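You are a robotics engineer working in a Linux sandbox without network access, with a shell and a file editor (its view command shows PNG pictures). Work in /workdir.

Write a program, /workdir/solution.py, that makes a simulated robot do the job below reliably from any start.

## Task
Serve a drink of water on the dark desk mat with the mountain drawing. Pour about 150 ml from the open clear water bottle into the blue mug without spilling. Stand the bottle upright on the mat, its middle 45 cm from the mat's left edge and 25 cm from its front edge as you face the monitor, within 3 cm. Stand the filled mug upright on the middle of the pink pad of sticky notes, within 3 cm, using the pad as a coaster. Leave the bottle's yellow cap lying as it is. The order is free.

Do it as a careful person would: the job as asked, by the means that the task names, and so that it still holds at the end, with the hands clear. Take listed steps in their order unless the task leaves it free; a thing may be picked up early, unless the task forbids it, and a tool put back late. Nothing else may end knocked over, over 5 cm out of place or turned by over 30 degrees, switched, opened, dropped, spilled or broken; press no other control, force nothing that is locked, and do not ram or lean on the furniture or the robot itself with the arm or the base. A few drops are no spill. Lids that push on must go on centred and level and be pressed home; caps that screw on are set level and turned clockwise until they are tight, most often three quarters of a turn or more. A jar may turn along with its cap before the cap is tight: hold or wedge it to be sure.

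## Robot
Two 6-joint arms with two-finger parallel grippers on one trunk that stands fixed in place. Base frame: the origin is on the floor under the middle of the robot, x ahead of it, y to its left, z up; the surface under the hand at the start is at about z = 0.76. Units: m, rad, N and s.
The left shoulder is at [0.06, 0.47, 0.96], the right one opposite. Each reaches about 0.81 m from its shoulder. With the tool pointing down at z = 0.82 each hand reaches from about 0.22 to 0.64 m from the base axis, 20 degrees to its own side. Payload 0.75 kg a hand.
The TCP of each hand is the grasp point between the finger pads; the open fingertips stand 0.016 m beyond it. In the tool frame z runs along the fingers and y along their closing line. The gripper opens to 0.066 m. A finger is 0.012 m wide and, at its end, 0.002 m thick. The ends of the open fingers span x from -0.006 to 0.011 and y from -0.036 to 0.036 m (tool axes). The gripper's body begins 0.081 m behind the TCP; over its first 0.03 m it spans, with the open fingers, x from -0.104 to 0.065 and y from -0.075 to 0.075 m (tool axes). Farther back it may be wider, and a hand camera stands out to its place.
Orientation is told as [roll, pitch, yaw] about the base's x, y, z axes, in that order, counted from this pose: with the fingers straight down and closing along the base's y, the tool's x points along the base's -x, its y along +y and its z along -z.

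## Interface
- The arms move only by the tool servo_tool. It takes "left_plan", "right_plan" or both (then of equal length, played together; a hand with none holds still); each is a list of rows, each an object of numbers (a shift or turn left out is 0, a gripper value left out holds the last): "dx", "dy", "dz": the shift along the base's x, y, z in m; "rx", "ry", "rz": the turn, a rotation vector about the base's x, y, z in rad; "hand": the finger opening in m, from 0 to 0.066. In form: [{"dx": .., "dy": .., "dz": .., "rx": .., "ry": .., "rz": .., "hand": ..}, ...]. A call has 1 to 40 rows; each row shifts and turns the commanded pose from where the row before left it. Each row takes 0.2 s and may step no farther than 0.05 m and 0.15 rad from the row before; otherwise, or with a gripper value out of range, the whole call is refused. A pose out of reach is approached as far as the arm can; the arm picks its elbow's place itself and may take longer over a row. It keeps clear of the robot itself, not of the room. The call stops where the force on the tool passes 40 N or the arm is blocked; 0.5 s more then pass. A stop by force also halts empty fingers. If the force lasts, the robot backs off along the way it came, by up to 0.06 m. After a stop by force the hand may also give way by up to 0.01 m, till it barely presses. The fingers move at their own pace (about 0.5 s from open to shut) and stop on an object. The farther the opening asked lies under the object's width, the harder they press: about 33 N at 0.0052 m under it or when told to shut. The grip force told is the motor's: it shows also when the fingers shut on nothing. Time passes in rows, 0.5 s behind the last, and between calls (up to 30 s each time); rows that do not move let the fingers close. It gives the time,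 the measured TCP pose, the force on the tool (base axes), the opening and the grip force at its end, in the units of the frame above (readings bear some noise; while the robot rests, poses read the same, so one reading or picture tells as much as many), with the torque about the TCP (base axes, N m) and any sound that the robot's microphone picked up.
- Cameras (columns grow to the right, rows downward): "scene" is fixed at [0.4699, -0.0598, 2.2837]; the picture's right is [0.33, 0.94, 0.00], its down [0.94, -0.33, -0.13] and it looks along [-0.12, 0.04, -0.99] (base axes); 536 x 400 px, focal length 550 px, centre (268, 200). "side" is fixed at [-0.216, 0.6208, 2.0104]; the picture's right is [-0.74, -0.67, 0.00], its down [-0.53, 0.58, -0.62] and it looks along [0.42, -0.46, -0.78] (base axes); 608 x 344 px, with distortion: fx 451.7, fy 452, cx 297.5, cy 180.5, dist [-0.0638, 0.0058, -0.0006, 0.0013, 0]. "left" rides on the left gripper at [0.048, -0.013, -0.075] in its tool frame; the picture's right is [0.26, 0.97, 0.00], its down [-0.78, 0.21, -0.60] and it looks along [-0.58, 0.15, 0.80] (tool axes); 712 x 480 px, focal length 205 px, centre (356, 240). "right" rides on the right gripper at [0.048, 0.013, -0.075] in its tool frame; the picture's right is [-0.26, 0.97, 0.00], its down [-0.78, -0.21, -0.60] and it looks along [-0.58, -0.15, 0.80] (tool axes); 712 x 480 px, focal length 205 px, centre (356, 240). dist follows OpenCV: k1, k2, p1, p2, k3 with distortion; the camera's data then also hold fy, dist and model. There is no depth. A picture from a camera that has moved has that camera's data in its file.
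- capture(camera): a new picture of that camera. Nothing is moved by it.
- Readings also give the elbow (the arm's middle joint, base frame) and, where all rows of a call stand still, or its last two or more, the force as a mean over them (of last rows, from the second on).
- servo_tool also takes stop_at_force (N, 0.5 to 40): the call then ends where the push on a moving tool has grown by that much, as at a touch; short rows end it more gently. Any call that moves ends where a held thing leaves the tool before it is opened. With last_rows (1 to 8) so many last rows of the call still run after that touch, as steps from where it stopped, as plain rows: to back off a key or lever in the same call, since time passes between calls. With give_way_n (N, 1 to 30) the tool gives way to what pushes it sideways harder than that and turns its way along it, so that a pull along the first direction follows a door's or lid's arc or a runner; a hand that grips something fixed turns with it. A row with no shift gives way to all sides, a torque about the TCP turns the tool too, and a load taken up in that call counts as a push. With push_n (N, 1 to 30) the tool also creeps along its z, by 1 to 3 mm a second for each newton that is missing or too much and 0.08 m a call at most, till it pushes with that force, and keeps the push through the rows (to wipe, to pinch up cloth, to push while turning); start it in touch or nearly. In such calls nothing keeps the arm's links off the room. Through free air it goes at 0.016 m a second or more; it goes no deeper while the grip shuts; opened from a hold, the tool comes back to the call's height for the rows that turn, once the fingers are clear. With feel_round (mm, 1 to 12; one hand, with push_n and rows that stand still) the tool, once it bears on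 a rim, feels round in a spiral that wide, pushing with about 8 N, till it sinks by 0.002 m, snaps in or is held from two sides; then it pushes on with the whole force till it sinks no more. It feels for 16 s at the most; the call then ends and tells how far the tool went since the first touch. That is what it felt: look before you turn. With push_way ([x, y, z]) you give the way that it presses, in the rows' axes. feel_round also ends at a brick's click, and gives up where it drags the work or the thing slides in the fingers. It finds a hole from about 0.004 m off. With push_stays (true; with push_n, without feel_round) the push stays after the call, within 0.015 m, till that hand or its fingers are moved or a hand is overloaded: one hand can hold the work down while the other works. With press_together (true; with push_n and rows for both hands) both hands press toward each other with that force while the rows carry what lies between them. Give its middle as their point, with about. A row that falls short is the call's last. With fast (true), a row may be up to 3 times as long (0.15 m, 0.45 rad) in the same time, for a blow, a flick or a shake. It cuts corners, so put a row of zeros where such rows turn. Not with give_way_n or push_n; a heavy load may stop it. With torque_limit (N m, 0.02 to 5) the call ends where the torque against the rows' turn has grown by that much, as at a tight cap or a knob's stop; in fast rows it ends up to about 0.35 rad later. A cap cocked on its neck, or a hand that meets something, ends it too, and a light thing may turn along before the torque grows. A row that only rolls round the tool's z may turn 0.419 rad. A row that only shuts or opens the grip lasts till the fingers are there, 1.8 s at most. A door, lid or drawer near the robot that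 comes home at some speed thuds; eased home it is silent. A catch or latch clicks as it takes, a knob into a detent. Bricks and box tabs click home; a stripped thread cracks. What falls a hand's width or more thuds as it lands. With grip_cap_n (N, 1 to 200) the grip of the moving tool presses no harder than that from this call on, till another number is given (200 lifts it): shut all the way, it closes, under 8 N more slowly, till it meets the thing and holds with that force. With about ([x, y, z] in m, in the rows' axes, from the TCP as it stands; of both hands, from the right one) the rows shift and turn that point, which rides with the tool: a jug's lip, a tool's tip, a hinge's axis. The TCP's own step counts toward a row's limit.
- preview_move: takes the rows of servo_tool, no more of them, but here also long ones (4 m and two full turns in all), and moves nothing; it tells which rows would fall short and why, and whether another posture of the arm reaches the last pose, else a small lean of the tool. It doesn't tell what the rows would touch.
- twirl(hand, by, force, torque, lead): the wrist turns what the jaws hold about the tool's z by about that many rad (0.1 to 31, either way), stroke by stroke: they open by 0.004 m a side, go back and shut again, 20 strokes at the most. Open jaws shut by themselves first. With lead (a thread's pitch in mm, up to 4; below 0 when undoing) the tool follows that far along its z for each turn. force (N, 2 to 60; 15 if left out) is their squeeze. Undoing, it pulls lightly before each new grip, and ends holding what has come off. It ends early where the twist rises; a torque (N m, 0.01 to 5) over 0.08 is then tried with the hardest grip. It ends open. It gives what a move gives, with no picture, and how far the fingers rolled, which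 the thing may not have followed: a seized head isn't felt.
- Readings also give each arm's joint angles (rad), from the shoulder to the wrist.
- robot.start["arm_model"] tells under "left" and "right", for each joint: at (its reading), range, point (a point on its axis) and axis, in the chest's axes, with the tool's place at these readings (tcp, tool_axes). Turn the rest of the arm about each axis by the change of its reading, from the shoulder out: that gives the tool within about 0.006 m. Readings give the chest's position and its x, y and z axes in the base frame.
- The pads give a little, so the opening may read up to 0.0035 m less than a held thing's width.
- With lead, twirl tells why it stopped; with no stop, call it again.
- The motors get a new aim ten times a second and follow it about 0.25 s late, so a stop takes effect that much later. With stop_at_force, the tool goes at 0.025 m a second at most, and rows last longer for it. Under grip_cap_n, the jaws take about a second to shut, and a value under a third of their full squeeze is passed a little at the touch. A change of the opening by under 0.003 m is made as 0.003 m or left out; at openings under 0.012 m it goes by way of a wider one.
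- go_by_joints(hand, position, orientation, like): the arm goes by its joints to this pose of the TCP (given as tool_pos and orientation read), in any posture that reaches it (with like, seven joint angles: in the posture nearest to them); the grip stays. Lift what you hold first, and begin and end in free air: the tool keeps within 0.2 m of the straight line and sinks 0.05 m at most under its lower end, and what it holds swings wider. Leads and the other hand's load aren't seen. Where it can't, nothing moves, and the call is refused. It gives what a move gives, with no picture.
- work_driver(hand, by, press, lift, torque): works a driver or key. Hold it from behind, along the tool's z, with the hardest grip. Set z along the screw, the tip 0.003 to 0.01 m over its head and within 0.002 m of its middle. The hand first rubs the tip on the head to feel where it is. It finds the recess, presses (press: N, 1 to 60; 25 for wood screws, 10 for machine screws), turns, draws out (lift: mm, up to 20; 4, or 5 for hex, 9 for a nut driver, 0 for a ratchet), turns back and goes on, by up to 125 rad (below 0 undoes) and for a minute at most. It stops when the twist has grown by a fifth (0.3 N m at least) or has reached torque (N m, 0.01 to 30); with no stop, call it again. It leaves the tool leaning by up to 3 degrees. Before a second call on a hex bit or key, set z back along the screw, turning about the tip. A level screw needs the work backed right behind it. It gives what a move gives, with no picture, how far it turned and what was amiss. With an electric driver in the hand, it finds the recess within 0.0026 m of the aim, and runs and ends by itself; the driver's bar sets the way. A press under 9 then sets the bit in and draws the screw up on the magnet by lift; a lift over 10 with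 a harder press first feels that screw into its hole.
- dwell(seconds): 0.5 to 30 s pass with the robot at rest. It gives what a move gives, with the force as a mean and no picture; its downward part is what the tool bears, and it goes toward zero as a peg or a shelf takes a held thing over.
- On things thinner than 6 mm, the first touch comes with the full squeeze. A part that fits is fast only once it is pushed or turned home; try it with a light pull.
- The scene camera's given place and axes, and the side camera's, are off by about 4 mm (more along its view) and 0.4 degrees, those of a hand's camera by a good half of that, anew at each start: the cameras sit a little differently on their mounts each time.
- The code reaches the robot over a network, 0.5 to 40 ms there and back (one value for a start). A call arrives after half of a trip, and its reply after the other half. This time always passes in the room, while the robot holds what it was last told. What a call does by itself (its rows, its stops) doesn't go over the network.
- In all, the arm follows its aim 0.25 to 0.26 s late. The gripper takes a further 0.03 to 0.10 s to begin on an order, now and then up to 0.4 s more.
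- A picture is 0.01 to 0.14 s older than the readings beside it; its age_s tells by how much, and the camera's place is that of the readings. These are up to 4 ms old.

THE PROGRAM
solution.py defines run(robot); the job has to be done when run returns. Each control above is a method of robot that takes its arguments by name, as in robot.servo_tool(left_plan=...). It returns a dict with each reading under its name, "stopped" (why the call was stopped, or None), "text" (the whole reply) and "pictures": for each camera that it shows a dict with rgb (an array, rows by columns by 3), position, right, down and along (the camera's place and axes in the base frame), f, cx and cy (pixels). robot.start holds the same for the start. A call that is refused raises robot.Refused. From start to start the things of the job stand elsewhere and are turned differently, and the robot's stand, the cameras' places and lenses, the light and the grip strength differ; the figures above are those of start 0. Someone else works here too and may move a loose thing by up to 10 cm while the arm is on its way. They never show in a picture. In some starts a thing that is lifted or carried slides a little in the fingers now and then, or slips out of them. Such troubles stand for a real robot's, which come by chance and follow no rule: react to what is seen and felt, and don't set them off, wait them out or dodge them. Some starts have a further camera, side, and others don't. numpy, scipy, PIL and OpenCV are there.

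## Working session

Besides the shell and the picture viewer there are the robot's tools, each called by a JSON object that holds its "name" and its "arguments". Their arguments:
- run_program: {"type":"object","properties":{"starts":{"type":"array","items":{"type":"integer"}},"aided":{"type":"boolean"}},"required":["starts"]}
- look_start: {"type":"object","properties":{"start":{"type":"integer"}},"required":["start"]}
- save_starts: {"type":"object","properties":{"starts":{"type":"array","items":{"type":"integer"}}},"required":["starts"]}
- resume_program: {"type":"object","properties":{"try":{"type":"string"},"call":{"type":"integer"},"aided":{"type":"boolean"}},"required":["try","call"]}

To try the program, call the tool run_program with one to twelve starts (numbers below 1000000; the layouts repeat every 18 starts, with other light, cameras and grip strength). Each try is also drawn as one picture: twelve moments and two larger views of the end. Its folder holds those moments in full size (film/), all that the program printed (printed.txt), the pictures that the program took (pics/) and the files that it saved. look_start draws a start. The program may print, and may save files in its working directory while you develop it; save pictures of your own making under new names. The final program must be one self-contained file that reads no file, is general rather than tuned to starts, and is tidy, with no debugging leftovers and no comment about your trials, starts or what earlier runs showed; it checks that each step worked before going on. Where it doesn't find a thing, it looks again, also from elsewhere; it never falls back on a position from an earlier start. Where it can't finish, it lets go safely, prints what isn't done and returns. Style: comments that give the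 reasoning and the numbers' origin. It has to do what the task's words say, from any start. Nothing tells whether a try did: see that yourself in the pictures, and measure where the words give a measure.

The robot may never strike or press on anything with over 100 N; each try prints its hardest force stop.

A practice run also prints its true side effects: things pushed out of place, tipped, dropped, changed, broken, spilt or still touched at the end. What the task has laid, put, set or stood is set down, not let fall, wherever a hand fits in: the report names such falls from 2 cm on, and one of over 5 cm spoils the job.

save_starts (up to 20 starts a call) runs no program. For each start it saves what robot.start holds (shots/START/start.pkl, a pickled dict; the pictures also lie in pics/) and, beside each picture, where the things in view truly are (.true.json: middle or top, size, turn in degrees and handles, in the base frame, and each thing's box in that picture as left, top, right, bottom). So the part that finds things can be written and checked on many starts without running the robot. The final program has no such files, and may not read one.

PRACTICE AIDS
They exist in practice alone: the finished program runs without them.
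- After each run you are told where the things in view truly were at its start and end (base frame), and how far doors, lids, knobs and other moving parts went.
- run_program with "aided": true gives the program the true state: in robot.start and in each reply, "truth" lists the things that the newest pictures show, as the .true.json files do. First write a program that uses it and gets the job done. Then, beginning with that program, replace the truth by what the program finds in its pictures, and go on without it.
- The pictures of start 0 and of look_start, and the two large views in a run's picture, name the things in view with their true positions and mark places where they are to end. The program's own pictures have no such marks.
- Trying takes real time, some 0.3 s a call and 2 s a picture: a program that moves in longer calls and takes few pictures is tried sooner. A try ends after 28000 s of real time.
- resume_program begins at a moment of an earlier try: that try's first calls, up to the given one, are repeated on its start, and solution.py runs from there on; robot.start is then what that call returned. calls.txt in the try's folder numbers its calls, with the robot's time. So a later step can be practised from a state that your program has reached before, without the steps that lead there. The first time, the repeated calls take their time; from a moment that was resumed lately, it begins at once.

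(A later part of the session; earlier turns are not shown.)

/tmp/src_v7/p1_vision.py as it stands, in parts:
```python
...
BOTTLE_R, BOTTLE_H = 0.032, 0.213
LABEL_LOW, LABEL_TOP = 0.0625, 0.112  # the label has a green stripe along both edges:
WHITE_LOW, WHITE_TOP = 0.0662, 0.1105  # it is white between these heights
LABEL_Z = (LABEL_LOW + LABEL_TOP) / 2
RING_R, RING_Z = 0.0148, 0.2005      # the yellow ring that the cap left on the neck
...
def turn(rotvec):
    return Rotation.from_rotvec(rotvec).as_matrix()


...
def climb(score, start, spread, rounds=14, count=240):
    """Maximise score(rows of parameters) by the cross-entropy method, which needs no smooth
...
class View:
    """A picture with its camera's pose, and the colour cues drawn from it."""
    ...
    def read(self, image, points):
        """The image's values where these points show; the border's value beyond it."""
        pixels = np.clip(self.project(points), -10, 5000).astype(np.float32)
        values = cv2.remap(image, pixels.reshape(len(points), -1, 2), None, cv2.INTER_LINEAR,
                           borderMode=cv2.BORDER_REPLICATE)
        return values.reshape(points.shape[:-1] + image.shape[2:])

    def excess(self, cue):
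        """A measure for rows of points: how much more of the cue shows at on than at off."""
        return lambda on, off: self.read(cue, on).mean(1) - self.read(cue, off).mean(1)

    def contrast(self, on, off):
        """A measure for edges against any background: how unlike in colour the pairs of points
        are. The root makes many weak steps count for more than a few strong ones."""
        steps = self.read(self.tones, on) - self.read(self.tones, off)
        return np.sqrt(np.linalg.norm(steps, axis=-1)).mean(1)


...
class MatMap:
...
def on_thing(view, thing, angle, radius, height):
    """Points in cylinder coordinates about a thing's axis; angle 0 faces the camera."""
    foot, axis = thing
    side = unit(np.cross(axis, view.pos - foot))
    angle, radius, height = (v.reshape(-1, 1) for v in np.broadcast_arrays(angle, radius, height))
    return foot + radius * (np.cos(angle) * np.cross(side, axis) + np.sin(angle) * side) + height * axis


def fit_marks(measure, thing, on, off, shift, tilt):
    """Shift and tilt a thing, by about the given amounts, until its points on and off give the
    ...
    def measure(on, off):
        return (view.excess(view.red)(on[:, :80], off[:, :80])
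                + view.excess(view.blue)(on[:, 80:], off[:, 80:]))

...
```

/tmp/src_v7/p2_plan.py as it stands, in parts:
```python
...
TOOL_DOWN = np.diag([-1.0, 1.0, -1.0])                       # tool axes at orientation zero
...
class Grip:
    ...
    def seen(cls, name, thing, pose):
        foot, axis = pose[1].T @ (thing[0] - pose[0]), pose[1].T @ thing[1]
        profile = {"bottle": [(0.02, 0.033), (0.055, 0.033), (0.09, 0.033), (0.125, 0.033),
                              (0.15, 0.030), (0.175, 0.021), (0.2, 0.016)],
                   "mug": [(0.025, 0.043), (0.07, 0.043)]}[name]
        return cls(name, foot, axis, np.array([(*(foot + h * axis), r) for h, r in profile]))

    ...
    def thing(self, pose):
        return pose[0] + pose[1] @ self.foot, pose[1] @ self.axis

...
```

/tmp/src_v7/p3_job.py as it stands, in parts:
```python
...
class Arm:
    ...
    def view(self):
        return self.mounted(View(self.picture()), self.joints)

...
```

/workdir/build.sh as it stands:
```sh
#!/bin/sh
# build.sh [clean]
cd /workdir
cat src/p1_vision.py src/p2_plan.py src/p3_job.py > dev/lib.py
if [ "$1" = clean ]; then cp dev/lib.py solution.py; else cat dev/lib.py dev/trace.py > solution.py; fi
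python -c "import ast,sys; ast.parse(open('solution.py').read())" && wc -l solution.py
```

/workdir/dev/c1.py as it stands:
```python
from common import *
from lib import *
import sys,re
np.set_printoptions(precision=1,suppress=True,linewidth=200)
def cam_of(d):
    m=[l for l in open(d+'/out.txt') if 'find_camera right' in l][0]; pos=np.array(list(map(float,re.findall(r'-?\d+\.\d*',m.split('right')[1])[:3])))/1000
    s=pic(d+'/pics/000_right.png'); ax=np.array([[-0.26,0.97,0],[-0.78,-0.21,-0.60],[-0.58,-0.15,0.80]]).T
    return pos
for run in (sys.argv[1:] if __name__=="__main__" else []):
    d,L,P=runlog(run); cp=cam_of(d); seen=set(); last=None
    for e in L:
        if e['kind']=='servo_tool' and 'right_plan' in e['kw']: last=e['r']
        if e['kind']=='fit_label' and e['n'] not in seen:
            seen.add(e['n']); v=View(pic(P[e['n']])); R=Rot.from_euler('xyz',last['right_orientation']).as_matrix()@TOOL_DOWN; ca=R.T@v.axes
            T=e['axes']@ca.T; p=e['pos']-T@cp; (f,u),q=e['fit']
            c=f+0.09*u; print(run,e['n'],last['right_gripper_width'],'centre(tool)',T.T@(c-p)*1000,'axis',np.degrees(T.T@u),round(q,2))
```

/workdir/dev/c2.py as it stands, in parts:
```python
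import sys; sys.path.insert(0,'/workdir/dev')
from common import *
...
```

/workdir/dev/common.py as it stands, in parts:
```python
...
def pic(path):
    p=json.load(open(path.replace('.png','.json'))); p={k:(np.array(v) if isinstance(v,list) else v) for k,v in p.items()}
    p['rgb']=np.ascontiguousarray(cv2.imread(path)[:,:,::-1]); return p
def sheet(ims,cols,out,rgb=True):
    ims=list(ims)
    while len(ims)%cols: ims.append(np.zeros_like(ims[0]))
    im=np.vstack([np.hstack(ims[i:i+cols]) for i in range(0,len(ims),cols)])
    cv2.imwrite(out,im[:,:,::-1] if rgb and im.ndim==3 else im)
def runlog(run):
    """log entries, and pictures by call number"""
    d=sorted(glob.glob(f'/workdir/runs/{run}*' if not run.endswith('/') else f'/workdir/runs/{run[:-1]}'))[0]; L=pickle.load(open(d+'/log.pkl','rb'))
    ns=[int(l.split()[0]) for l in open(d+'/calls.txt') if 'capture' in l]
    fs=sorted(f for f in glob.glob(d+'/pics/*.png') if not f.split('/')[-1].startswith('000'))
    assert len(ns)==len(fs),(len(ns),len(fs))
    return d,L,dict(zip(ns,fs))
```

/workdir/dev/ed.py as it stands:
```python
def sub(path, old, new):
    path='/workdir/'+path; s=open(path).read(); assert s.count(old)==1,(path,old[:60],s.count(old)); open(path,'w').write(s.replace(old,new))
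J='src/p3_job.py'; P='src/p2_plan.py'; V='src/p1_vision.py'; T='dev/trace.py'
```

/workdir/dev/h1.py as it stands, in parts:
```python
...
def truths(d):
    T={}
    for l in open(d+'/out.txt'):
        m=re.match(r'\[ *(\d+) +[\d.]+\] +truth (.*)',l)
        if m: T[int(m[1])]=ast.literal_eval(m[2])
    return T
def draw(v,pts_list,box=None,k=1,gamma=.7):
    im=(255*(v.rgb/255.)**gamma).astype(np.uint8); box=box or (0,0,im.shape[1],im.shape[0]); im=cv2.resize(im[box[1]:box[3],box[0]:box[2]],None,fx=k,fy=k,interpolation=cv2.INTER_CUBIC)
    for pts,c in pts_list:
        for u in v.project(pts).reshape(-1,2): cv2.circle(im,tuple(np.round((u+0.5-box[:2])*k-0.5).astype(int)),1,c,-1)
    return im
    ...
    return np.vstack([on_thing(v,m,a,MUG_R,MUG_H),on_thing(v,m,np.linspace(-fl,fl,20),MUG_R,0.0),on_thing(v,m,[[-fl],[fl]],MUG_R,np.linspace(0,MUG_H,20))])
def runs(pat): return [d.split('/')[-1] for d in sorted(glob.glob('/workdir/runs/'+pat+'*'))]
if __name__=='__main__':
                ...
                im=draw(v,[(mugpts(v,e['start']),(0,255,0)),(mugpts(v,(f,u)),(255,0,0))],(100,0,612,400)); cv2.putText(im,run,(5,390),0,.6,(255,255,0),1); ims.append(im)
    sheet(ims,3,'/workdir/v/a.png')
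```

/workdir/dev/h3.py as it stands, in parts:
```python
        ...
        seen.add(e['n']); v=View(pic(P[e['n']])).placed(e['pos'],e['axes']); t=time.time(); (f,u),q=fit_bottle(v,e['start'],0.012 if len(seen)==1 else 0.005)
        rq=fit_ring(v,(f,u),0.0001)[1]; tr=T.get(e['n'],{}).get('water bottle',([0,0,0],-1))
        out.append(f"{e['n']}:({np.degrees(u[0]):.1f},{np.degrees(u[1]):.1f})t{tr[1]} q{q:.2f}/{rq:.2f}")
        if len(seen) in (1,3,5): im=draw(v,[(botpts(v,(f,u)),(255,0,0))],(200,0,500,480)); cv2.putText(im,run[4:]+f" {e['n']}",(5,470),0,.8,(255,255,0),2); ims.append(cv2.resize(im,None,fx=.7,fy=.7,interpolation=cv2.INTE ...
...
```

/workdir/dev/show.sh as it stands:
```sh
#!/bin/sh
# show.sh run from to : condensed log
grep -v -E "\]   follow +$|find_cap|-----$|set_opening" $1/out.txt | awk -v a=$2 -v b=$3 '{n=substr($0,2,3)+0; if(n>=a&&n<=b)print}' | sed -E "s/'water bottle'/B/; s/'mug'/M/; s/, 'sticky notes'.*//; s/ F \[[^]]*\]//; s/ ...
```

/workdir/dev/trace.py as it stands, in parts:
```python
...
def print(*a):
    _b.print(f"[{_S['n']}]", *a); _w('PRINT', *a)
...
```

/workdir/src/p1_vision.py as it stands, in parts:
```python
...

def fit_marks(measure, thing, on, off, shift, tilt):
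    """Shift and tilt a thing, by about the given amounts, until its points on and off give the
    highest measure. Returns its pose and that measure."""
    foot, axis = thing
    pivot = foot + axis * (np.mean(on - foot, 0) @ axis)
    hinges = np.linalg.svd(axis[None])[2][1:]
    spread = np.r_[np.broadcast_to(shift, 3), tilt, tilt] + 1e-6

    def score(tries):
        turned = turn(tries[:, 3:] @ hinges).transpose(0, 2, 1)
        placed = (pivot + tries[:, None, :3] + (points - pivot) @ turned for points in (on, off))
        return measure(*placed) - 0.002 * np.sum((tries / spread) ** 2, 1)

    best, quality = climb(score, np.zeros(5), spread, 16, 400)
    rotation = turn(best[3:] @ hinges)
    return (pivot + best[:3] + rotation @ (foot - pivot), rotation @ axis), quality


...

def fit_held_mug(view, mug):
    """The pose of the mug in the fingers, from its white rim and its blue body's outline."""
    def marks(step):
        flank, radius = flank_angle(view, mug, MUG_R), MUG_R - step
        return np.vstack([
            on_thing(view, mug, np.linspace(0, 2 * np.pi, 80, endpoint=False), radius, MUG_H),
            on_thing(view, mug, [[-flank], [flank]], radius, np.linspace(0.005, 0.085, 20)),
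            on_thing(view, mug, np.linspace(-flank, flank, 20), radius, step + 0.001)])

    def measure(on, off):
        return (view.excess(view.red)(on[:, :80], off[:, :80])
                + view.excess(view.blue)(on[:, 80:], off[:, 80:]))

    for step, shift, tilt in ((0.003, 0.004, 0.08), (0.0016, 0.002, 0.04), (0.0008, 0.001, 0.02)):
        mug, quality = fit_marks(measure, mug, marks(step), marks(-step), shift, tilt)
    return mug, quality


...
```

```bash
cd /workdir && cat > /tmp/e1.py <<'EOF'
import sys; sys.path.insert(0,'/workdir/dev')
from ed import *
s=open('/workdir/'+V).read()
a=s.index('def fit_marks'); b=s.index('def fit_held_mug')
new='''def fit_marks(measure, thing, on, off, shift, tilt=0.0, pivot_height=0.0):
    """Shift and tilt a thing, by about the given amounts, until its points on and off give the
    highest measure. Returns its pose and that measure."""
    foot, axis = thing
    pivot = foot + pivot_height * axis
    hinges = np.linalg.svd(axis[None])[2][1:]
    spread = np.array([shift, shift, shift, tilt, tilt]) + 1e-6

    def score(tries):
        turned = turn(tries[:, 3:] @ hinges).transpose(0, 2, 1)
        placed = (pivot + tries[:, None, :3] + (points - pivot) @ turned for points in (on, off))
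        return measure(*placed) - 0.002 * np.sum((tries / spread) ** 2, 1)

    best, quality = climb(score, np.zeros(5), spread, 16, 400)
    rotation = turn(best[3:] @ hinges)
    return (pivot + best[:3] + rotation @ (foot - pivot), rotation @ axis), quality


def flank_angle(view, thing, radius):
    """How far round from the camera a thing's wall turns out of sight."""
    distance = np.linalg.norm(np.cross(view.pos - thing[0], thing[1]))
    return np.arccos(min(radius / distance, 0.9))


def fit_label(view, bottle, shift):
    """Shift the bottle to where its label shows. The green stripes catch it and give the
    quality; the stripes' edges and the label's flanks then settle it."""
    def marks(step):
        flank = flank_angle(view, bottle, BOTTLE_R)
        edges = [[LABEL_LOW + step], [WHITE_LOW - step], [WHITE_TOP + step / 2]]
        upward = np.linspace(LABEL_LOW + 0.001, 0.076, 16)  # the fingers cover the flanks above
        return np.vstack([
            on_thing(view, bottle, np.linspace(-0.85, 0.85, 24) * flank, BOTTLE_R, edges),
            on_thing(view, bottle, [[-flank], [flank]], BOTTLE_R - step, upward)])

    def stripes(on, off):
        return view.excess(view.green)(on[:, :72], off[:, :72])

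    for step, share in ((0.0017, 1.0), (0.0012, 0.5), (0.0006, 0.2)):
        bottle, _ = fit_marks(lambda on, off: stripes(on, off) + view.contrast(on, off),
                              bottle, marks(step), marks(-step), shift * share)
    return bottle, float(stripes(marks(0.0017)[None], marks(-0.0017)[None])[0])


def fit_ring(view, bottle, shift, tilt):
    """Shift the bottle, or swing it about its label, to where its yellow ring shows."""
    around = np.linspace(0, 2 * np.pi, 40, endpoint=False)
    on = on_thing(view, bottle, around, RING_R, RING_Z)
    off = on_thing(view, bottle, around, RING_R + np.array([[-0.005], [0.004]]), RING_Z)
    return fit_marks(view.excess(view.yellow), bottle, on, off, shift, tilt, LABEL_Z)


def fit_bottle(view, bottle, shift):
    """The bottle's pose from the right hand, or None. The label gives the place, but is too
    short to tell the tilt; the ring, 11 cm higher, does that. The last start of the search is
    for a bottle that has slid down in the fingers."""
    foot, axis = bottle
    bottle, quality = max((fit_label(view, (foot - slid * axis, axis), share * shift)
                           for slid, share in ((0, 0.5), (0, 1), (0.015, 0.5))),
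                          key=lambda fit: fit[1])
    for tilt in (0.08, 0.02):
        swung, ring_quality = fit_ring(view, bottle, 0.0, tilt)
        if ring_quality > 0.04:
            bottle, quality = fit_label(view, swung, 0.002)
    return bottle if quality > 0.1 else None


'''
s=s[:a]+new+s[b:]
s=s.replace("mug, quality = fit_marks(measure, mug, marks(step), marks(-step), shift, tilt)","mug, quality = fit_marks(measure, mug, marks(step), marks(-step), shift, tilt, 0.07)")
open('/workdir/'+V,'w').write(s)
EOF
python /tmp/e1.py && ./build.sh && cat > dev/h5.py <<'EOF'
from h1 import *
from c1 import cam_of
import time, lib
ims=[]
def botpts(v,b):
    fl=flank_angle(v,b,BOTTLE_R)
    return np.vstack([on_thing(v,b,np.linspace(-fl,fl,20),BOTTLE_R,np.array([[LABEL_LOW],[LABEL_TOP]])),on_thing(v,b,[[-fl],[fl]],BOTTLE_R,np.linspace(0.01,0.13,20)),on_thing(v,b,np.linspace(0,6.28,16),RING_R,RING_Z)])
for run in runs(sys.argv[1]):
    d,L,P=runlog(run+'/'); T=truths(d); seen=set(); out=[]; cp=cam_of(d)
    for e in L:
        if e['kind']=='servo_tool' and 'right_plan' in e['kw']: last=e['r']
        if e['kind']!='fit_label' or e['n'] in seen or len(seen)>9: continue
        seen.add(e['n']); v0=View(pic(P[e['n']])); v=v0.placed(e['pos'],e['axes']); t=time.time(); r=fit_bottle(v,e['start'],0.012 if len(seen)==1 else 0.005); t=time.time()-t
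        if r is None: out.append('NONE'); continue
        f,u=r
        rq=fit_ring(v,(f,u),0,0)[1]; q=fit_label(v,(f,u),0)[1]; tr=T.get(e['n'],{}).get('water bottle',([0,0,0],-1))
        R=Rot.from_euler('xyz',last['right_orientation']).as_matrix()@TOOL_DOWN; A=e['axes']@(R.T@v0.axes).T; p=e['pos']-A@cp
        c=A.T@(f+.09*u-p)*1000; a=np.degrees(A.T@u)
        out.append(f"  {e['n']} {'H' if last['right_gripper_width']<.064 else ' '} z{c[2]:.0f} x{c[0]:.0f} y{c[1]:+.1f} roll{a[1]:+.1f} p{np.degrees(np.arcsin((A.T@u)[2])):.1f} | map ({np.degrees(u[0]):.1f},{np.degrees(u[1]):.1f}) true {tr[1]} q{q:.2f}/{rq:.2f}")
        if len(seen) in (1,3,6): im=draw(v,[(botpts(v,(f,u)),(255,0,0))],(200,0,500,480)); cv2.putText(im,run[4:]+f" {e['n']}",(5,470),0,.8,(255,255,0),2); ims.append(cv2.resize(im,None,fx=.7,fy=.7,interpolation=cv2.INTER_AREA))
    print(run[4:],f'{t:.1f}s'); print('\n'.join(out))
sheet(ims,9,'/workdir/v/a.png')
EOF
cd dev && python h5.py 007
```

```text
1630 solution.py
start1 1.3s
  45   z146 x12 y+6.9 roll-2.0 p-15.6 | map (1.1,-1.8) true 0 q0.71/0.06
  47   z70 x-17 y+0.5 roll-1.7 p-14.4 | map (1.7,-0.8) true 0 q0.66/0.30
  50   z38 x-11 y-3.2 roll-0.9 p-14.5 | map (1.4,-0.5) true 0 q0.64/0.32
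  55   z5 x-3 y+0.8 roll+2.4 p-14.0 | map (-1.0,2.5) true 4 q0.64/0.25
  57   z-3 x1 y-0.5 roll+2.8 p-13.2 | map (-0.3,2.8) true 4 q0.65/0.25
  60 H z-3 x1 y+1.5 roll+2.1 p-14.5 | map (0.2,2.6) true 3 q0.66/0.24
  65 H z-3 x1 y+1.3 roll+2.3 p-14.5 | map (-1.0,0.4) true 2 q0.61/0.22
  141 H z-3 x1 y+1.5 roll+1.7 p-14.6 | map (-0.9,1.8) true 3 q0.66/0.24
start10 1.3s
  46   z160 x11 y-5.4 roll+2.2 p-12.8 | map (1.0,2.4) true 0 q0.63/0.12
  48   z68 x-16 y-0.4 roll+1.5 p-14.6 | map (-0.4,1.8) true 0 q0.65/0.25
  51   z39 x-10 y+1.9 roll+1.5 p-14.4 | map (-0.4,1.6) true 0 q0.65/0.29
  56   z-5 x2 y+0.6 roll+1.0 p-14.7 | map (-0.5,0.9) true 0 q0.64/0.18
  59 H z-5 x2 y+0.1 roll+1.0 p-16.6 | map (-0.6,0.9) true 0 q0.68/0.13
  64 H z-1 x-0 y+1.0 roll+0.8 p-19.0 | map (3.2,2.0) true 7 q0.63/0.11
  144 H z-1 x-1 y+0.8 roll+0.6 p-19.5 | map (3.7,2.9) true 8 q0.63/0.11
start12 1.1s
  17   z141 x9 y-0.8 roll+1.6 p-13.7 | map (-1.2,1.3) true 0 q0.42/0.17
  19   z67 x-14 y+2.1 roll+1.4 p-14.5 | map (-1.5,0.8) true 0 q0.47/0.29
  22   z38 x-11 y+0.2 roll+2.5 p-14.7 | map (-1.6,0.6) true 0 q0.50/0.32
  27   z-4 x2 y+1.7 roll+1.6 p-14.7 | map (-1.5,0.4) true 0 q0.49/0.27
  30 H z-5 x2 y+2.5 roll+0.9 p-14.5 | map (-0.6,0.6) true 0 q0.43/0.26
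  37 H z-8 x9 y+1.5 roll+1.1 p-19.1 | map (-3.9,-1.1) true 4 q0.45/0.24
  113 H z-8 x9 y+1.9 roll+1.1 p-19.2 | map (-3.3,-3.1) true 5 q0.49/0.25
start16 1.1s
  17   z149 x4 y-2.7 roll+0.1 p-13.9 | map (0.2,0.2) true 0 q0.27/0.16
  19   z65 x-13 y-1.9 roll+0.2 p-14.3 | map (0.3,1.0) true 0 q0.28/0.33
  22   z37 x-11 y+0.1 roll-0.2 p-14.1 | map (0.2,1.0) true 0 q0.27/0.33
  27   z-7 x-0 y-1.9 roll+0.7 p-14.1 | map (0.2,1.0) true 0 q0.20/0.28
  41   z152 x13 y-0.6 roll+0.2 p-13.6 | map (0.4,0.1) true 0 q0.45/0.17
  43   z64 x-12 y-1.6 roll+0.2 p-14.5 | map (0.2,0.7) true 0 q0.45/0.36
  46   z37 x-11 y-1.2 roll+0.3 p-14.2 | map (0.0,0.9) true 0 q0.50/0.33
  51   z-8 x2 y-2.4 roll+0.8 p-14.5 | map (0.0,0.9) true 0 q0.49/0.25
  54 H z-8 x1 y+0.5 roll+1.6 p-14.7 | map (-0.5,1.4) true 1 q0.48/0.26
  59 H z-8 x1 y+0.2 roll+1.7 p-14.8 | map (0.4,4.2) true 1 q0.42/0.30
start2 1.2s
  47   z138 x5 y+7.1 roll-1.6 p-14.9 | map (1.6,-1.5) true 0 q0.48/0.15
  49   z68 x-17 y-1.4 roll-1.5 p-14.7 | map (1.4,-0.3) true 0 q0.50/0.23
  52   z38 x-10 y-3.1 roll-1.0 p-13.8 | map (1.2,-0.2) true 0 q0.52/0.27
  57   z5 x-1 y+0.4 roll+2.7 p-13.2 | map (-0.7,2.7) true 3 q0.58/0.26
  59   z-2 x-0 y-0.1 roll+2.6 p-14.2 | map (-1.2,2.9) true 4 q0.59/0.22
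  62 H z-2 x0 y+1.4 roll+2.0 p-16.3 | map (-1.7,2.0) true 3 q0.62/0.24
  67 H z-2 x0 y+1.4 roll+1.6 p-16.4 | map (-2.7,-1.1) true 4 q0.59/0.20
  133 H z-4 x5 y+1.3 roll-1.2 p-17.0 | map (0.1,-2.2) true 2 q0.62/0.18
start4 1.2s
  17   z144 x18 y+2.0 roll+0.8 p-14.1 | map (-0.7,0.4) true 0 q0.68/0.11
  19   z69 x-20 y-0.5 roll+1.1 p-15.1 | map (-0.9,0.8) true 0 q0.66/0.31
  22   z37 x-12 y+1.7 roll+1.1 p-14.6 | map (-0.7,0.6) true 0 q0.66/0.29
  27   z-5 x3 y+0.7 roll+0.9 p-14.7 | map (-1.1,0.5) true 0 q0.61/0.20
  30 H z-7 x1 y+0.1 roll+1.6 p-15.5 | map (-1.2,0.3) true 0 q0.55/0.16
  37 H z-6 x1 y+0.5 roll+1.4 p-15.9 | map (-1.3,2.0) true 1 q0.59/0.21
  77 H z-6 x1 y+0.7 roll+1.3 p-15.8 | map (0.2,3.5) true 3 q0.60/0.25
  99   z143 x10 y-4.5 roll+0.4 p-14.2 | map (0.5,0.6) true 0 q0.66/0.19
  101   z68 x-17 y+1.0 roll+0.7 p-14.4 | map (0.2,0.8) true 0 q0.66/0.30
  104   z39 x-11 y+1.3 roll+0.7 p-14.3 | map (-0.0,0.7) true 0 q0.69/0.30
start6 1.1s
  56   z146 x15 y-9.2 roll+1.7 p-14.1 | map (0.3,1.7) true 0 q0.87/0.21
  58   z67 x-16 y-0.1 roll+1.8 p-15.0 | map (-0.9,1.6) true 0 q0.84/0.34
  61   z39 x-11 y+1.2 roll+1.6 p-15.2 | map (-0.7,1.4) true 0 q0.84/0.36
  66   z-5 x0 y+2.9 roll+1.4 p-15.3 | map (-0.8,1.1) true 0 q0.73/0.29
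  69 H z-6 x0 y+0.8 roll+1.0 p-16.1 | map (-0.3,1.4) true 1 q0.71/0.27
  74 H z-6 x0 y+1.0 roll+0.6 p-15.8 | map (-0.4,-1.9) true 4 q0.64/0.25
  156 H z-6 x0 y+0.6 roll+0.7 p-16.0 | map (-1.4,-0.0) true 1 q0.64/0.24
start9 1.1s
  46   z139 x9 y-3.2 roll+1.3 p-14.7 | map (-0.8,0.8) true 0 q0.66/0.21
  48   z69 x-15 y+2.0 roll+1.6 p-14.8 | map (-1.0,1.1) true 0 q0.66/0.34
  51   z38 x-10 y-0.3 roll+1.9 p-14.8 | map (-1.1,0.9) true 0 q0.70/0.31
  56   z-4 x2 y+1.4 roll+1.4 p-15.0 | map (-1.2,0.6) true 0 q0.69/0.25
  59 H z-5 x3 y+0.4 roll+0.7 p-14.6 | map (0.2,1.2) true 1 q0.65/0.24
  64 H z-8 x5 y-0.4 roll+0.6 p-17.0 | map (-1.6,-1.4) true 2 q0.68/0.22
  142 H z-8 x5 y-0.3 roll+0.7 p-17.1 | map (-1.7,-0.1) true 2 q0.71/0.29
```

```bash
cd /workdir && dev/show.sh runs/007_start1 44 66; echo; dev/show.sh runs/007_start2 46 62
```

```text
[ 44 55.4] truth {B: ([471, -89, 870], 0), M: ([277, 15, 821], 0)
[ 44 55.4] find_pad [ 676.1 -495.9 763. ] q 0.36 
[ 44 55.4] find_mug [266.5 -3.6 763. ] q 0.51 
[ 44 55.4] fit_rim [266.3 -3.5 763. ] q 0.61 
[ 44 55.4] find_mug [268.3 -5.5 773. ] q 0.53 
[ 44 55.4] fit_rim [267.6 -3.7 773. ] q 0.63 
[ 44 55.4] find_bottle [468.5 -91.6 763. ] q 0.35 
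[ 45 55.4] truth {B: ([471, -89, 870], 0), M: ([277, 15, 821], 0)
[ 45 55.4] fit_label foot [465.4 -87.5 762.3] d [-3.1 4.1 -0.7] dtilt [-0. 0. 0.] q 0.69 (0.3s)
[ 45 55.4] fit_label foot [465.3 -87.6 762.4] d [-3.2 4. -0.6] dtilt [ 0. -0. 0.] q 0.68 (0.3s)
[ 45 55.4] correct right offs [ 1.7 -0.2 -0.1 -8.1 0.1 -1.5] q [ 39.8 65.5 136. 6.8 -55.4 1.9] 
[ 46 58] move right to [ 417.2 -139.2 856.5] err(tool) [ 3.5 -1.3 1.2] rot [ 0. 0.2 -0. ] w 0.0660 sl [ 2. 16. 7. 5. 5. 5.] 
[ 47 58] truth {B: ([471, -89, 870], 0), M: ([277, 15, 821], 0)
[ 47 58] fit_label foot [470.3 -89.6 762.2] d [ 1.8 2. -0.8] dtilt [ 0. 0. -0.] q 0.67 (0.3s)
[ 47 58] fit_label foot [470.4 -89.6 762.2] d [ 1.8 2.1 -0.8] dtilt [ 0. 0. -0.] q 0.67 (0.3s)
[ 47 58] correct right offs [ 1.6 0.2 0.5 -8.2 -0.2 -1.5] q [ 40.9 49. 120.9 7.9 -56.8 1.5] 
[ 48 59.7] move right to [ 428.2 -129. 853. ] err(tool) [-0.3 0.5 -0.1] rot [-0.1 -0.1 -0.3] w 0.0660 sl [ 2. 16. 7. 5. 5. 5.] 
[ 49 60.6] move right to [ 439.2 -118.8 853. ] err(tool) [ 0.7 1. -0.1] rot [-0.2 0.2 0.2] w 0.0660 sl [ 2. 16. 7. 5. 5. 2.] 
[ 50 60.6] truth {B: ([471, -89, 870], 0), M: ([277, 15, 821], 0)
[ 50 60.6] fit_label foot [469.3 -92.9 763.8] d [ 0.8 -1.3 0.8] dtilt [ 0. -0. 0.] q 0.64 (0.3s)
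[ 50 60.6] fit_label foot [469.3 -92.9 763.8] d [ 0.7 -1.2 0.8] dtilt [ 0. 0. -0.] q 0.63 (0.3s)
[ 50 60.6] correct right offs [ 1.9 0. 0.4 -7.9 -0.3 -1.6] q [ 41.2 46.4 113.8 7.9 -52.3 1.8] 
[ 51 62.1] move right to [ 447.3 -111.3 853. ] err(tool) [ 1.6 -1.2 0.3] rot [0.3 0. 0.1] w 0.0660 sl [ 2. 16. 7. 5. 5. 2.] 
[ 52 63.1] move right to [ 454.6 -104.5 853. ] err(tool) [ 0.5 -0.5 -0.8] rot [ 0. -0.1 0. ] w 0.0660 sl [ 2. 16. 7. 5. 5. 2.] 
[ 53 64] move right to [463.4 -96.4 853. ] err(tool) [-0.4 -0.4 0.7] rot [0.1 0.1 0.2] w 0.0660 sl [ 2. 16. 7. 5. 5. 2.] 
[ 54 64.9] move right to [472.2 -88.2 853. ] err(tool) [0.4 1.5 0. ] rot [-0.5 0. -0.4] w 0.0660 sl [ 2. 16. 7. 5. 5. 2.] 
[ 55 64.9] truth {B: ([476, -79, 871], 4), M: ([277, 15, 821], 0)
[ 55 64.9] fit_label foot [475.4 -83.1 765.6] d [6.9 8.5 2.6] dtilt [ 0. -0. 0.] q 0.54 (0.3s)
[ 55 64.9] fit_label foot [475.4 -83.1 765.6] d [6.9 8.5 2.6] dtilt [ 0. -0. 0.] q 0.53 
[ 56 66.4] move right to [479.1 -79.7 855.6] err(tool) [ 1.1 -1.2 0.5] rot [ 0.2 -0.1 0.5] w 0.0660 sl [ 2. 16. 7. 3. 5. 2.] 
[ 57 66.4] truth {B: ([480, -77, 871], 4), M: ([277, 15, 821], 0)
[ 57 66.4] fit_label foot [478.1 -83.7 765.6] d [ 2.7 -0.6 0.1] dtilt [-0. 0. 0.] q 0.47 (0.3s)
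[ 57 66.4] fit_label foot [478. -83.8 765.6] d [ 2.6 -0.7 -0. ] dtilt [ 0. -0. 0.] q 0.48 (0.3s)
[ 58 68.5] take right width 0.0586 foot(tool) [87.2 -1.1 18.2] 
[ 59 69.8] follow load [473.2 -85.1 779.5] tilt 1.5 
[ 59 69.8] move right to [480.9 -80. 879.5] err(tool) [11.4 2.1 0.9] rot [-0.4 1.5 -0. ] w 0.0580 sl [ 2. 16. 7. 3. 5. 2.] 
[ 60 69.8] truth {B: ([475, -76, 884], 3), M: ([277, 15, 821], 0)
[ 60 69.8] fit_label foot [477. -83.3 778.8] d [ 3.8 1.8 -0.7] dtilt [-0.7 -2.8 0.1] q 0.67 (0.3s)
[ 60 69.8] fit_label foot [477. -83.3 778.8] d [ 4. 2. 11.3] dtilt [-0.7 -2.8 0.1] q 0.67 (0.3s)
[ 61 71.3] follow load [477.7 -84.3 788.9] tilt 0.1 
[ 61 71.3] move right to [480.9 -80. 879.5] err(tool) [ 1.8 -0.1 -0.1] rot [-0.1 0. -0.1] w 0.0580 sl [ 2. 16. 7. 3. 3. 2.] 
[ 62 71.3] truth {B: ([477, -76, 894], 3), M: ([277, 15, 821], 0)
[ 62 71.3] find_pad [ 676.2 -496.2 763. ] q 0.36 
[ 62 71.3] find_mug [266.5 -3.6 763. ] q 0.49 
[ 62 71.3] fit_rim [266.4 -3.6 763. ] q 0.62 
[ 62 71.3] find_mug [268.4 -5.6 773. ] q 0.52 
[ 62 71.3] fit_rim [267.5 -3.8 773. ] q 0.67 
[ 63 71.3] truth {B: ([478, -76, 894], 3), M: ([277, 15, 821], 0)
[ 63 71.3] locate span 3 [ 0.3 -5.9 -1.1] [-0.3 -0.2 -0.3] (0.5s)
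[ 63 71.3] correct left offs [-2.3 1.3 0.3 0.9 -1.4 -8.7] q [-67.7 67.5 90.8 15.6 42.1 -22.2] 
[ 63 71.3] find_mug [267.6 -3.9 773. ] q 0.86 
[ 63 71.3] fit_rim [268.1 -5.6 773. ] q 0.76 
[ 63 71.3] plan_route room [54.5 54.3] min 54.3 len 80.3 
[ 64 74.2] follow load [401.4 -63.6 804. ] tilt 1.0 
[ 64 74.2] move right to [403.5 -60.7 888.9] err(tool) [-4.1 0.1 -0.3] rot [-0. -0.3 1. ] w 0.0580 sl [ 2. 16. 7. 3. 3. 2.] 
[ 65 74.2] truth {B: ([403, -57, 909], 2), M: ([277, 15, 821], 0)
[ 65 74.2] fit_label foot [405.7 -58.8 804.1] d [4.3 4.9 0.1] dtilt [ 1.5 -3.4 -0.1] q 0.63 (0.3s)
[ 65 74.2] fit_label foot [405.7 -58.7 804.1] d [ 4.4 4.8 12.1] dtilt [ 1.6 -3.4 -0.1] q 0.63 (0.3s)
[ 66 79.2] follow load [456.8 -88.1 837.3] tilt 57.9 
[ 66 79.2] move right to [386. -52.9 878.1] err(tool) [-0.2 -6.3 -0.6] rot [-2.3 -1.2 -0.5] w 0.0580 sl [ 2. 16. 7. 3. 3. 2.] 

[ 46 57.8] truth {B: ([472, -81, 870], 0), M: ([373, 44, 821], 0)
[ 46 57.8] find_pad [336.5 21.7 763. ] q 0.12 
[ 46 57.8] find_mug [359.2 19.1 763. ] q 0.18 
[ 46 57.8] find_bottle [461.2 -86.9 763. ] q 0.26 
[ 47 57.8] truth {B: ([472, -81, 870], 0), M: ([373, 44, 821], 0)
[ 47 57.8] fit_label foot [453.5 -85.9 768.4] d [-7.7 1. 5.4] dtilt [ 0. -0. 0.] q 0.49 (0.3s)
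[ 47 57.8] fit_label foot [453.5 -85.9 768.4] d [-7.7 0.9 5.4] dtilt [-0. 0. 0.] q 0.49 (0.3s)
[ 47 57.8] correct right offs [-0.6 1. 2.7 -2. -2. 1.4] q [ 42.5 61.6 132.6 -0.1 -55.6 -0.2] 
[ 48 60.4] move right to [ 410.6 -135.2 856.5] err(tool) [ 1.8 -0.3 0.9] rot [-0.1 0.4 -0.3] w 0.0660 sl [ 2. 16. 7. 5. 5. 5.] 
[ 49 60.4] truth {B: ([472, -81, 870], 0), M: ([373, 44, 821], 0)
[ 49 60.4] fit_label foot [462.5 -87.1 763.7] d [ 1.3 -0.2 0.7] dtilt [ 0. -0. 0.] q 0.50 (0.3s)
[ 49 60.4] fit_label foot [462.5 -87. 763.7] d [ 1.2 -0.2 0.7] dtilt [-0. -0. 0.] q 0.50 (0.3s)
[ 49 60.4] correct right offs [-0.4 0.9 2.8 -1.8 -2.2 1.4] q [ 44.2 48.5 118.6 1.8 -54.3 -1.6] 
[ 50 62] move right to [ 421.4 -124.9 853. ] err(tool) [ 0.3 -0.4 -0.3] rot [0.2 0.2 0.2] w 0.0660 sl [ 2. 16. 7. 5. 5. 5.] 
[ 51 63] move right to [ 432.3 -114.5 853. ] err(tool) [0.6 1.3 0.2] rot [-0.3 -0.5 -0.1] w 0.0660 sl [ 2. 16. 7. 3. 5. 5.] 
[ 52 63] truth {B: ([472, -81, 870], 0), M: ([373, 44, 821], 0)
[ 52 63] fit_label foot [461.7 -87.6 763. ] d [ 0.5 -0.7 -0. ] dtilt [-0. 0. 0.] q 0.51 (0.3s)
[ 52 63] fit_label foot [461.6 -87.6 763. ] d [ 0.4 -0.7 -0. ] dtilt [-0. -0. 0.] q 0.51 (0.3s)
[ 52 63] correct right offs [-0.3 0.9 2.8 -1.6 -2.2 1.3] q [ 44.1 45.4 111.9 1.5 -51.6 -1.2] 
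[ 53 64.5] move right to [ 440.3 -106.9 853. ] err(tool) [ 0.7 -0.7 0.7] rot [0.2 0.1 0.1] w 0.0660 sl [ 2. 16. 7. 2. 5. 5.] 
[ 54 65.5] move right to [ 447.5 -100. 853. ] err(tool) [-0.1 -1.3 -0.1] rot [ 0.2 0.3 -0. ] w 0.0660 sl [ 2. 16. 7. 2. 5. 5.] 
[ 55 66.5] move right to [456.2 -91.7 853. ] err(tool) [-0.3 -0.9 -0.1] rot [ 0.1 -0.2 -0.1] w 0.0660 sl [ 2. 16. 7. 2. 5. 5.] 
[ 56 67.4] move right to [464.8 -83.4 853. ] err(tool) [-0.8 -0.3 0.1] rot [-0.1 -0.3 0.2] w 0.0660 sl [ 2. 16. 7. 2. 5. 5.] 
[ 57 67.4] truth {B: ([477, -72, 871], 3), M: ([373, 44, 821], 0)
[ 57 67.4] fit_label foot [469. -79.8 763.2] d [7.8 7.1 0.2] dtilt [ 0. 0. -0.] q 0.54 (0.3s)
[ 57 67.4] fit_label foot [469. -79.7 763.2] d [7.8 7.2 0.2] dtilt [ 0. 0. -0.] q 0.54 (0.3s)
[ 58 69] move right to [472.6 -76.2 853.2] err(tool) [ 1. 0.3 -0.3] rot [ 0.1 0.3 -0.2] w 0.0660 sl [ 2. 16. 7. 2. 5. 2.] 
[ 59 69] truth {B: ([479, -70, 871], 4), M: ([373, 44, 821], 0)
[ 59 69] fit_label foot [471. -78.5 762.8] d [ 2. 1.1 -0.4] dtilt [ 0. -0. 0.] q 0.48 (0.3s)
[ 59 69] fit_label foot [471. -78.5 762.8] d [ 2. 1.1 -0.4] dtilt [ 0. -0. 0.] q 0.48 (0.3s)
[ 60 71.1] take right width 0.059 foot(tool) [87.3 0.3 20.4] 
[ 61 72.4] follow load [466. -80.1 774.1] tilt 1.4 
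[ 61 72.4] move right to [473.1 -76.2 877.5] err(tool) [14. 2.5 1.2] rot [-0.3 1.4 -0.2] w 0.0583 sl [ 2. 16. 7. 2. 5. 2.] 
[ 62 72.4] truth {B: ([474, -69, 882], 3), M: ([373, 44, 821], 0)
[ 62 72.4] fit_label foot [470.4 -79.5 774.4] d [4.4 0.7 0.3] dtilt [-0.8 -3.3 0.1] q 0.62 (0.3s)
[ 62 72.4] fit_label foot [470.5 -79.4 774.4] d [ 4.6 0.9 12.3] dtilt [-0.8 -3.3 0.1] q 0.62 (0.3s)
```

```bash
cd /workdir && grep -n -E "TEXT|PRINT" runs/007_start4/out.txt | cut -c1-330; cat dev/f3.py; cd dev; python f3.py 007 2>&1 | tail -30
```

```text
251:[ 74   65.4]   TEXT ['stopped in row 1 (right hand): the force on the tool passed its limit at 40 N (the readings are from after the stop); the commanded pose is now the measured one'] stopped in row 1 (right hand): the force on the tool passed its limit at 40 N (the readings are from after the stop); the commanded pose is n
254:[ 75   71.1] PRINT Setback: the right arm was stopped: stopped in row 1 (right hand): the force on the tool passed its limit at 40 N (the readings are from after the stop); the commanded pose is now the measured one.
698:[216  170.2] PRINT The mug holds 145 ml.
851:[263  228.8] PRINT Done: the drink is served.
from common import *
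from lib import *
import sys
np.set_printoptions(precision=2,suppress=True,linewidth=200)
def jac(h,q):
    p,R=pose_from_joints(h,q); J=np.zeros((6,6))
    for i in range(6):
        dq=np.zeros(6); dq[i]=1e-5; p2,R2=pose_from_joints(h,q+dq); J[:3,i]=(p2-p)/1e-5; J[3:,i]=turn_between(R,R2)/1e-5
    return J
def q_of(r,h):
    return joints_of(h,1 if r[h+'_joint angles'][5]>0 else -1,np.array(r[h+'_tool_pos']),Rot.from_euler('xyz',r[h+'_orientation']).as_matrix()@TOOL_DOWN)
if __name__=='__main__':
  for d in sorted(glob.glob('/workdir/runs/'+sys.argv[1]+'*')):
    L=pickle.load(open(d+'/log.pkl','rb'))
    for h in ('left','right'):
        T=[];F=[];B=[]
        for e in L:
            if e['kind']=='servo_tool' and h+'_plan' in e['kw']:
                r=e['r']; q=q_of(r,h); T.append(jac(h,q).T@np.r_[r[h+'_contact_force'],r[h+'_ft_torque']]); F.append(np.linalg.norm(r[h+'_contact_force'])); B.append((e['n'],round(float(np.degrees(q[2])))))
        T=np.array(T); print(d[-8:],h[0],'lo',np.percentile(T,3,0),'hi',np.percentile(T,97,0),'Fmax',round(max(F)),B[np.argmax(F)],'minbend',min(b for _,b in B))
7_start1 l lo [-0.64 -4.71 -5.24 -0.32 -4.48 -0.04] hi [0.81 6.2  5.4  0.17 3.58 0.04] Fmax 27 (19, 54) minbend 48
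7_start1 r lo [-1.31 -8.2  -1.99 -0.28 -1.18 -0.07] hi [0.73 3.09 4.46 0.47 3.31 0.12] Fmax 22 (59, 101) minbend 100
_start10 l lo [-0.67 -4.88 -9.64 -0.21 -3.38 -0.04] hi [ 0.63 11.19  6.01  0.4   3.46  0.11] Fmax 26 (29, 62) minbend 56
_start10 r lo [-1.07 -8.84 -2.71 -0.39 -1.48 -0.09] hi [0.99 3.71 5.67 0.51 3.42 0.19] Fmax 31 (173, 51) minbend 40
_start12 l lo [-0.37 -5.22 -7.07 -0.3  -5.05 -0.11] hi [0.76 5.82 7.24 0.53 3.68 0.08] Fmax 31 (146, 50) minbend 45
_start12 r lo [-2.26 -8.44 -0.55 -1.38 -1.91 -0.07] hi [2.23 2.74 3.86 1.05 3.69 0.21] Fmax 30 (90, 53) minbend 52
_start16 l lo [-1.73 -1.27  3.7  -0.24  1.34 -0.05] hi [-0.04 -0.44  5.14  0.76  3.34  0.06] Fmax 19 (10, 65) minbend 65
_start16 r lo [-2.13 -7.67 -3.   -1.36 -2.22 -0.07] hi [2.2  3.77 6.29 1.29 4.29 0.18] Fmax 25 (187, 47) minbend 42
7_start2 l lo [-1.03 -5.4  -7.96 -0.32 -5.29 -0.05] hi [0.76 9.82 5.87 0.37 3.8  0.05] Fmax 31 (19, 52) minbend 43
7_start2 r lo [-1.46 -8.96 -1.21 -0.56 -1.04 -0.09] hi [1.38 3.27 5.19 0.4  3.42 0.15] Fmax 24 (94, 94) minbend 76
7_start4 l lo [-1.02 -4.99 -8.43 -0.4  -3.25 -0.13] hi [ 0.73 10.21  7.7   0.67  4.54  0.09] Fmax 28 (254, 41) minbend 31
7_start4 r lo [-3.08 -9.72 -0.83 -1.11 -2.26 -0.08] hi [3.36 2.86 5.03 1.36 4.7  0.23] Fmax 34 (68, 54) minbend 53
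7_start6 l lo [-0.34 -4.6  -3.   -0.28 -1.54 -0.05] hi [0.74 3.36 6.84 0.35 4.37 0.09] Fmax 23 (33, 52) minbend 41
7_start6 r lo [-0.97 -8.26 -1.4  -0.5  -1.5  -0.05] hi [1.39 4.92 4.66 0.43 3.5  0.12] Fmax 22 (68, 115) minbend 97
7_start9 l lo [-0.44 -6.45 -6.34 -0.38 -2.61 -0.1 ] hi [1.08 7.23 6.94 0.28 3.94 0.05] Fmax 25 (11, 43) minbend 43
7_start9 r lo [-0.93 -8.67 -3.55 -0.9  -1.7  -0.09] hi [1.07 4.06 6.06 0.28 4.23 0.15] Fmax 28 (159, 38) minbend 38
```

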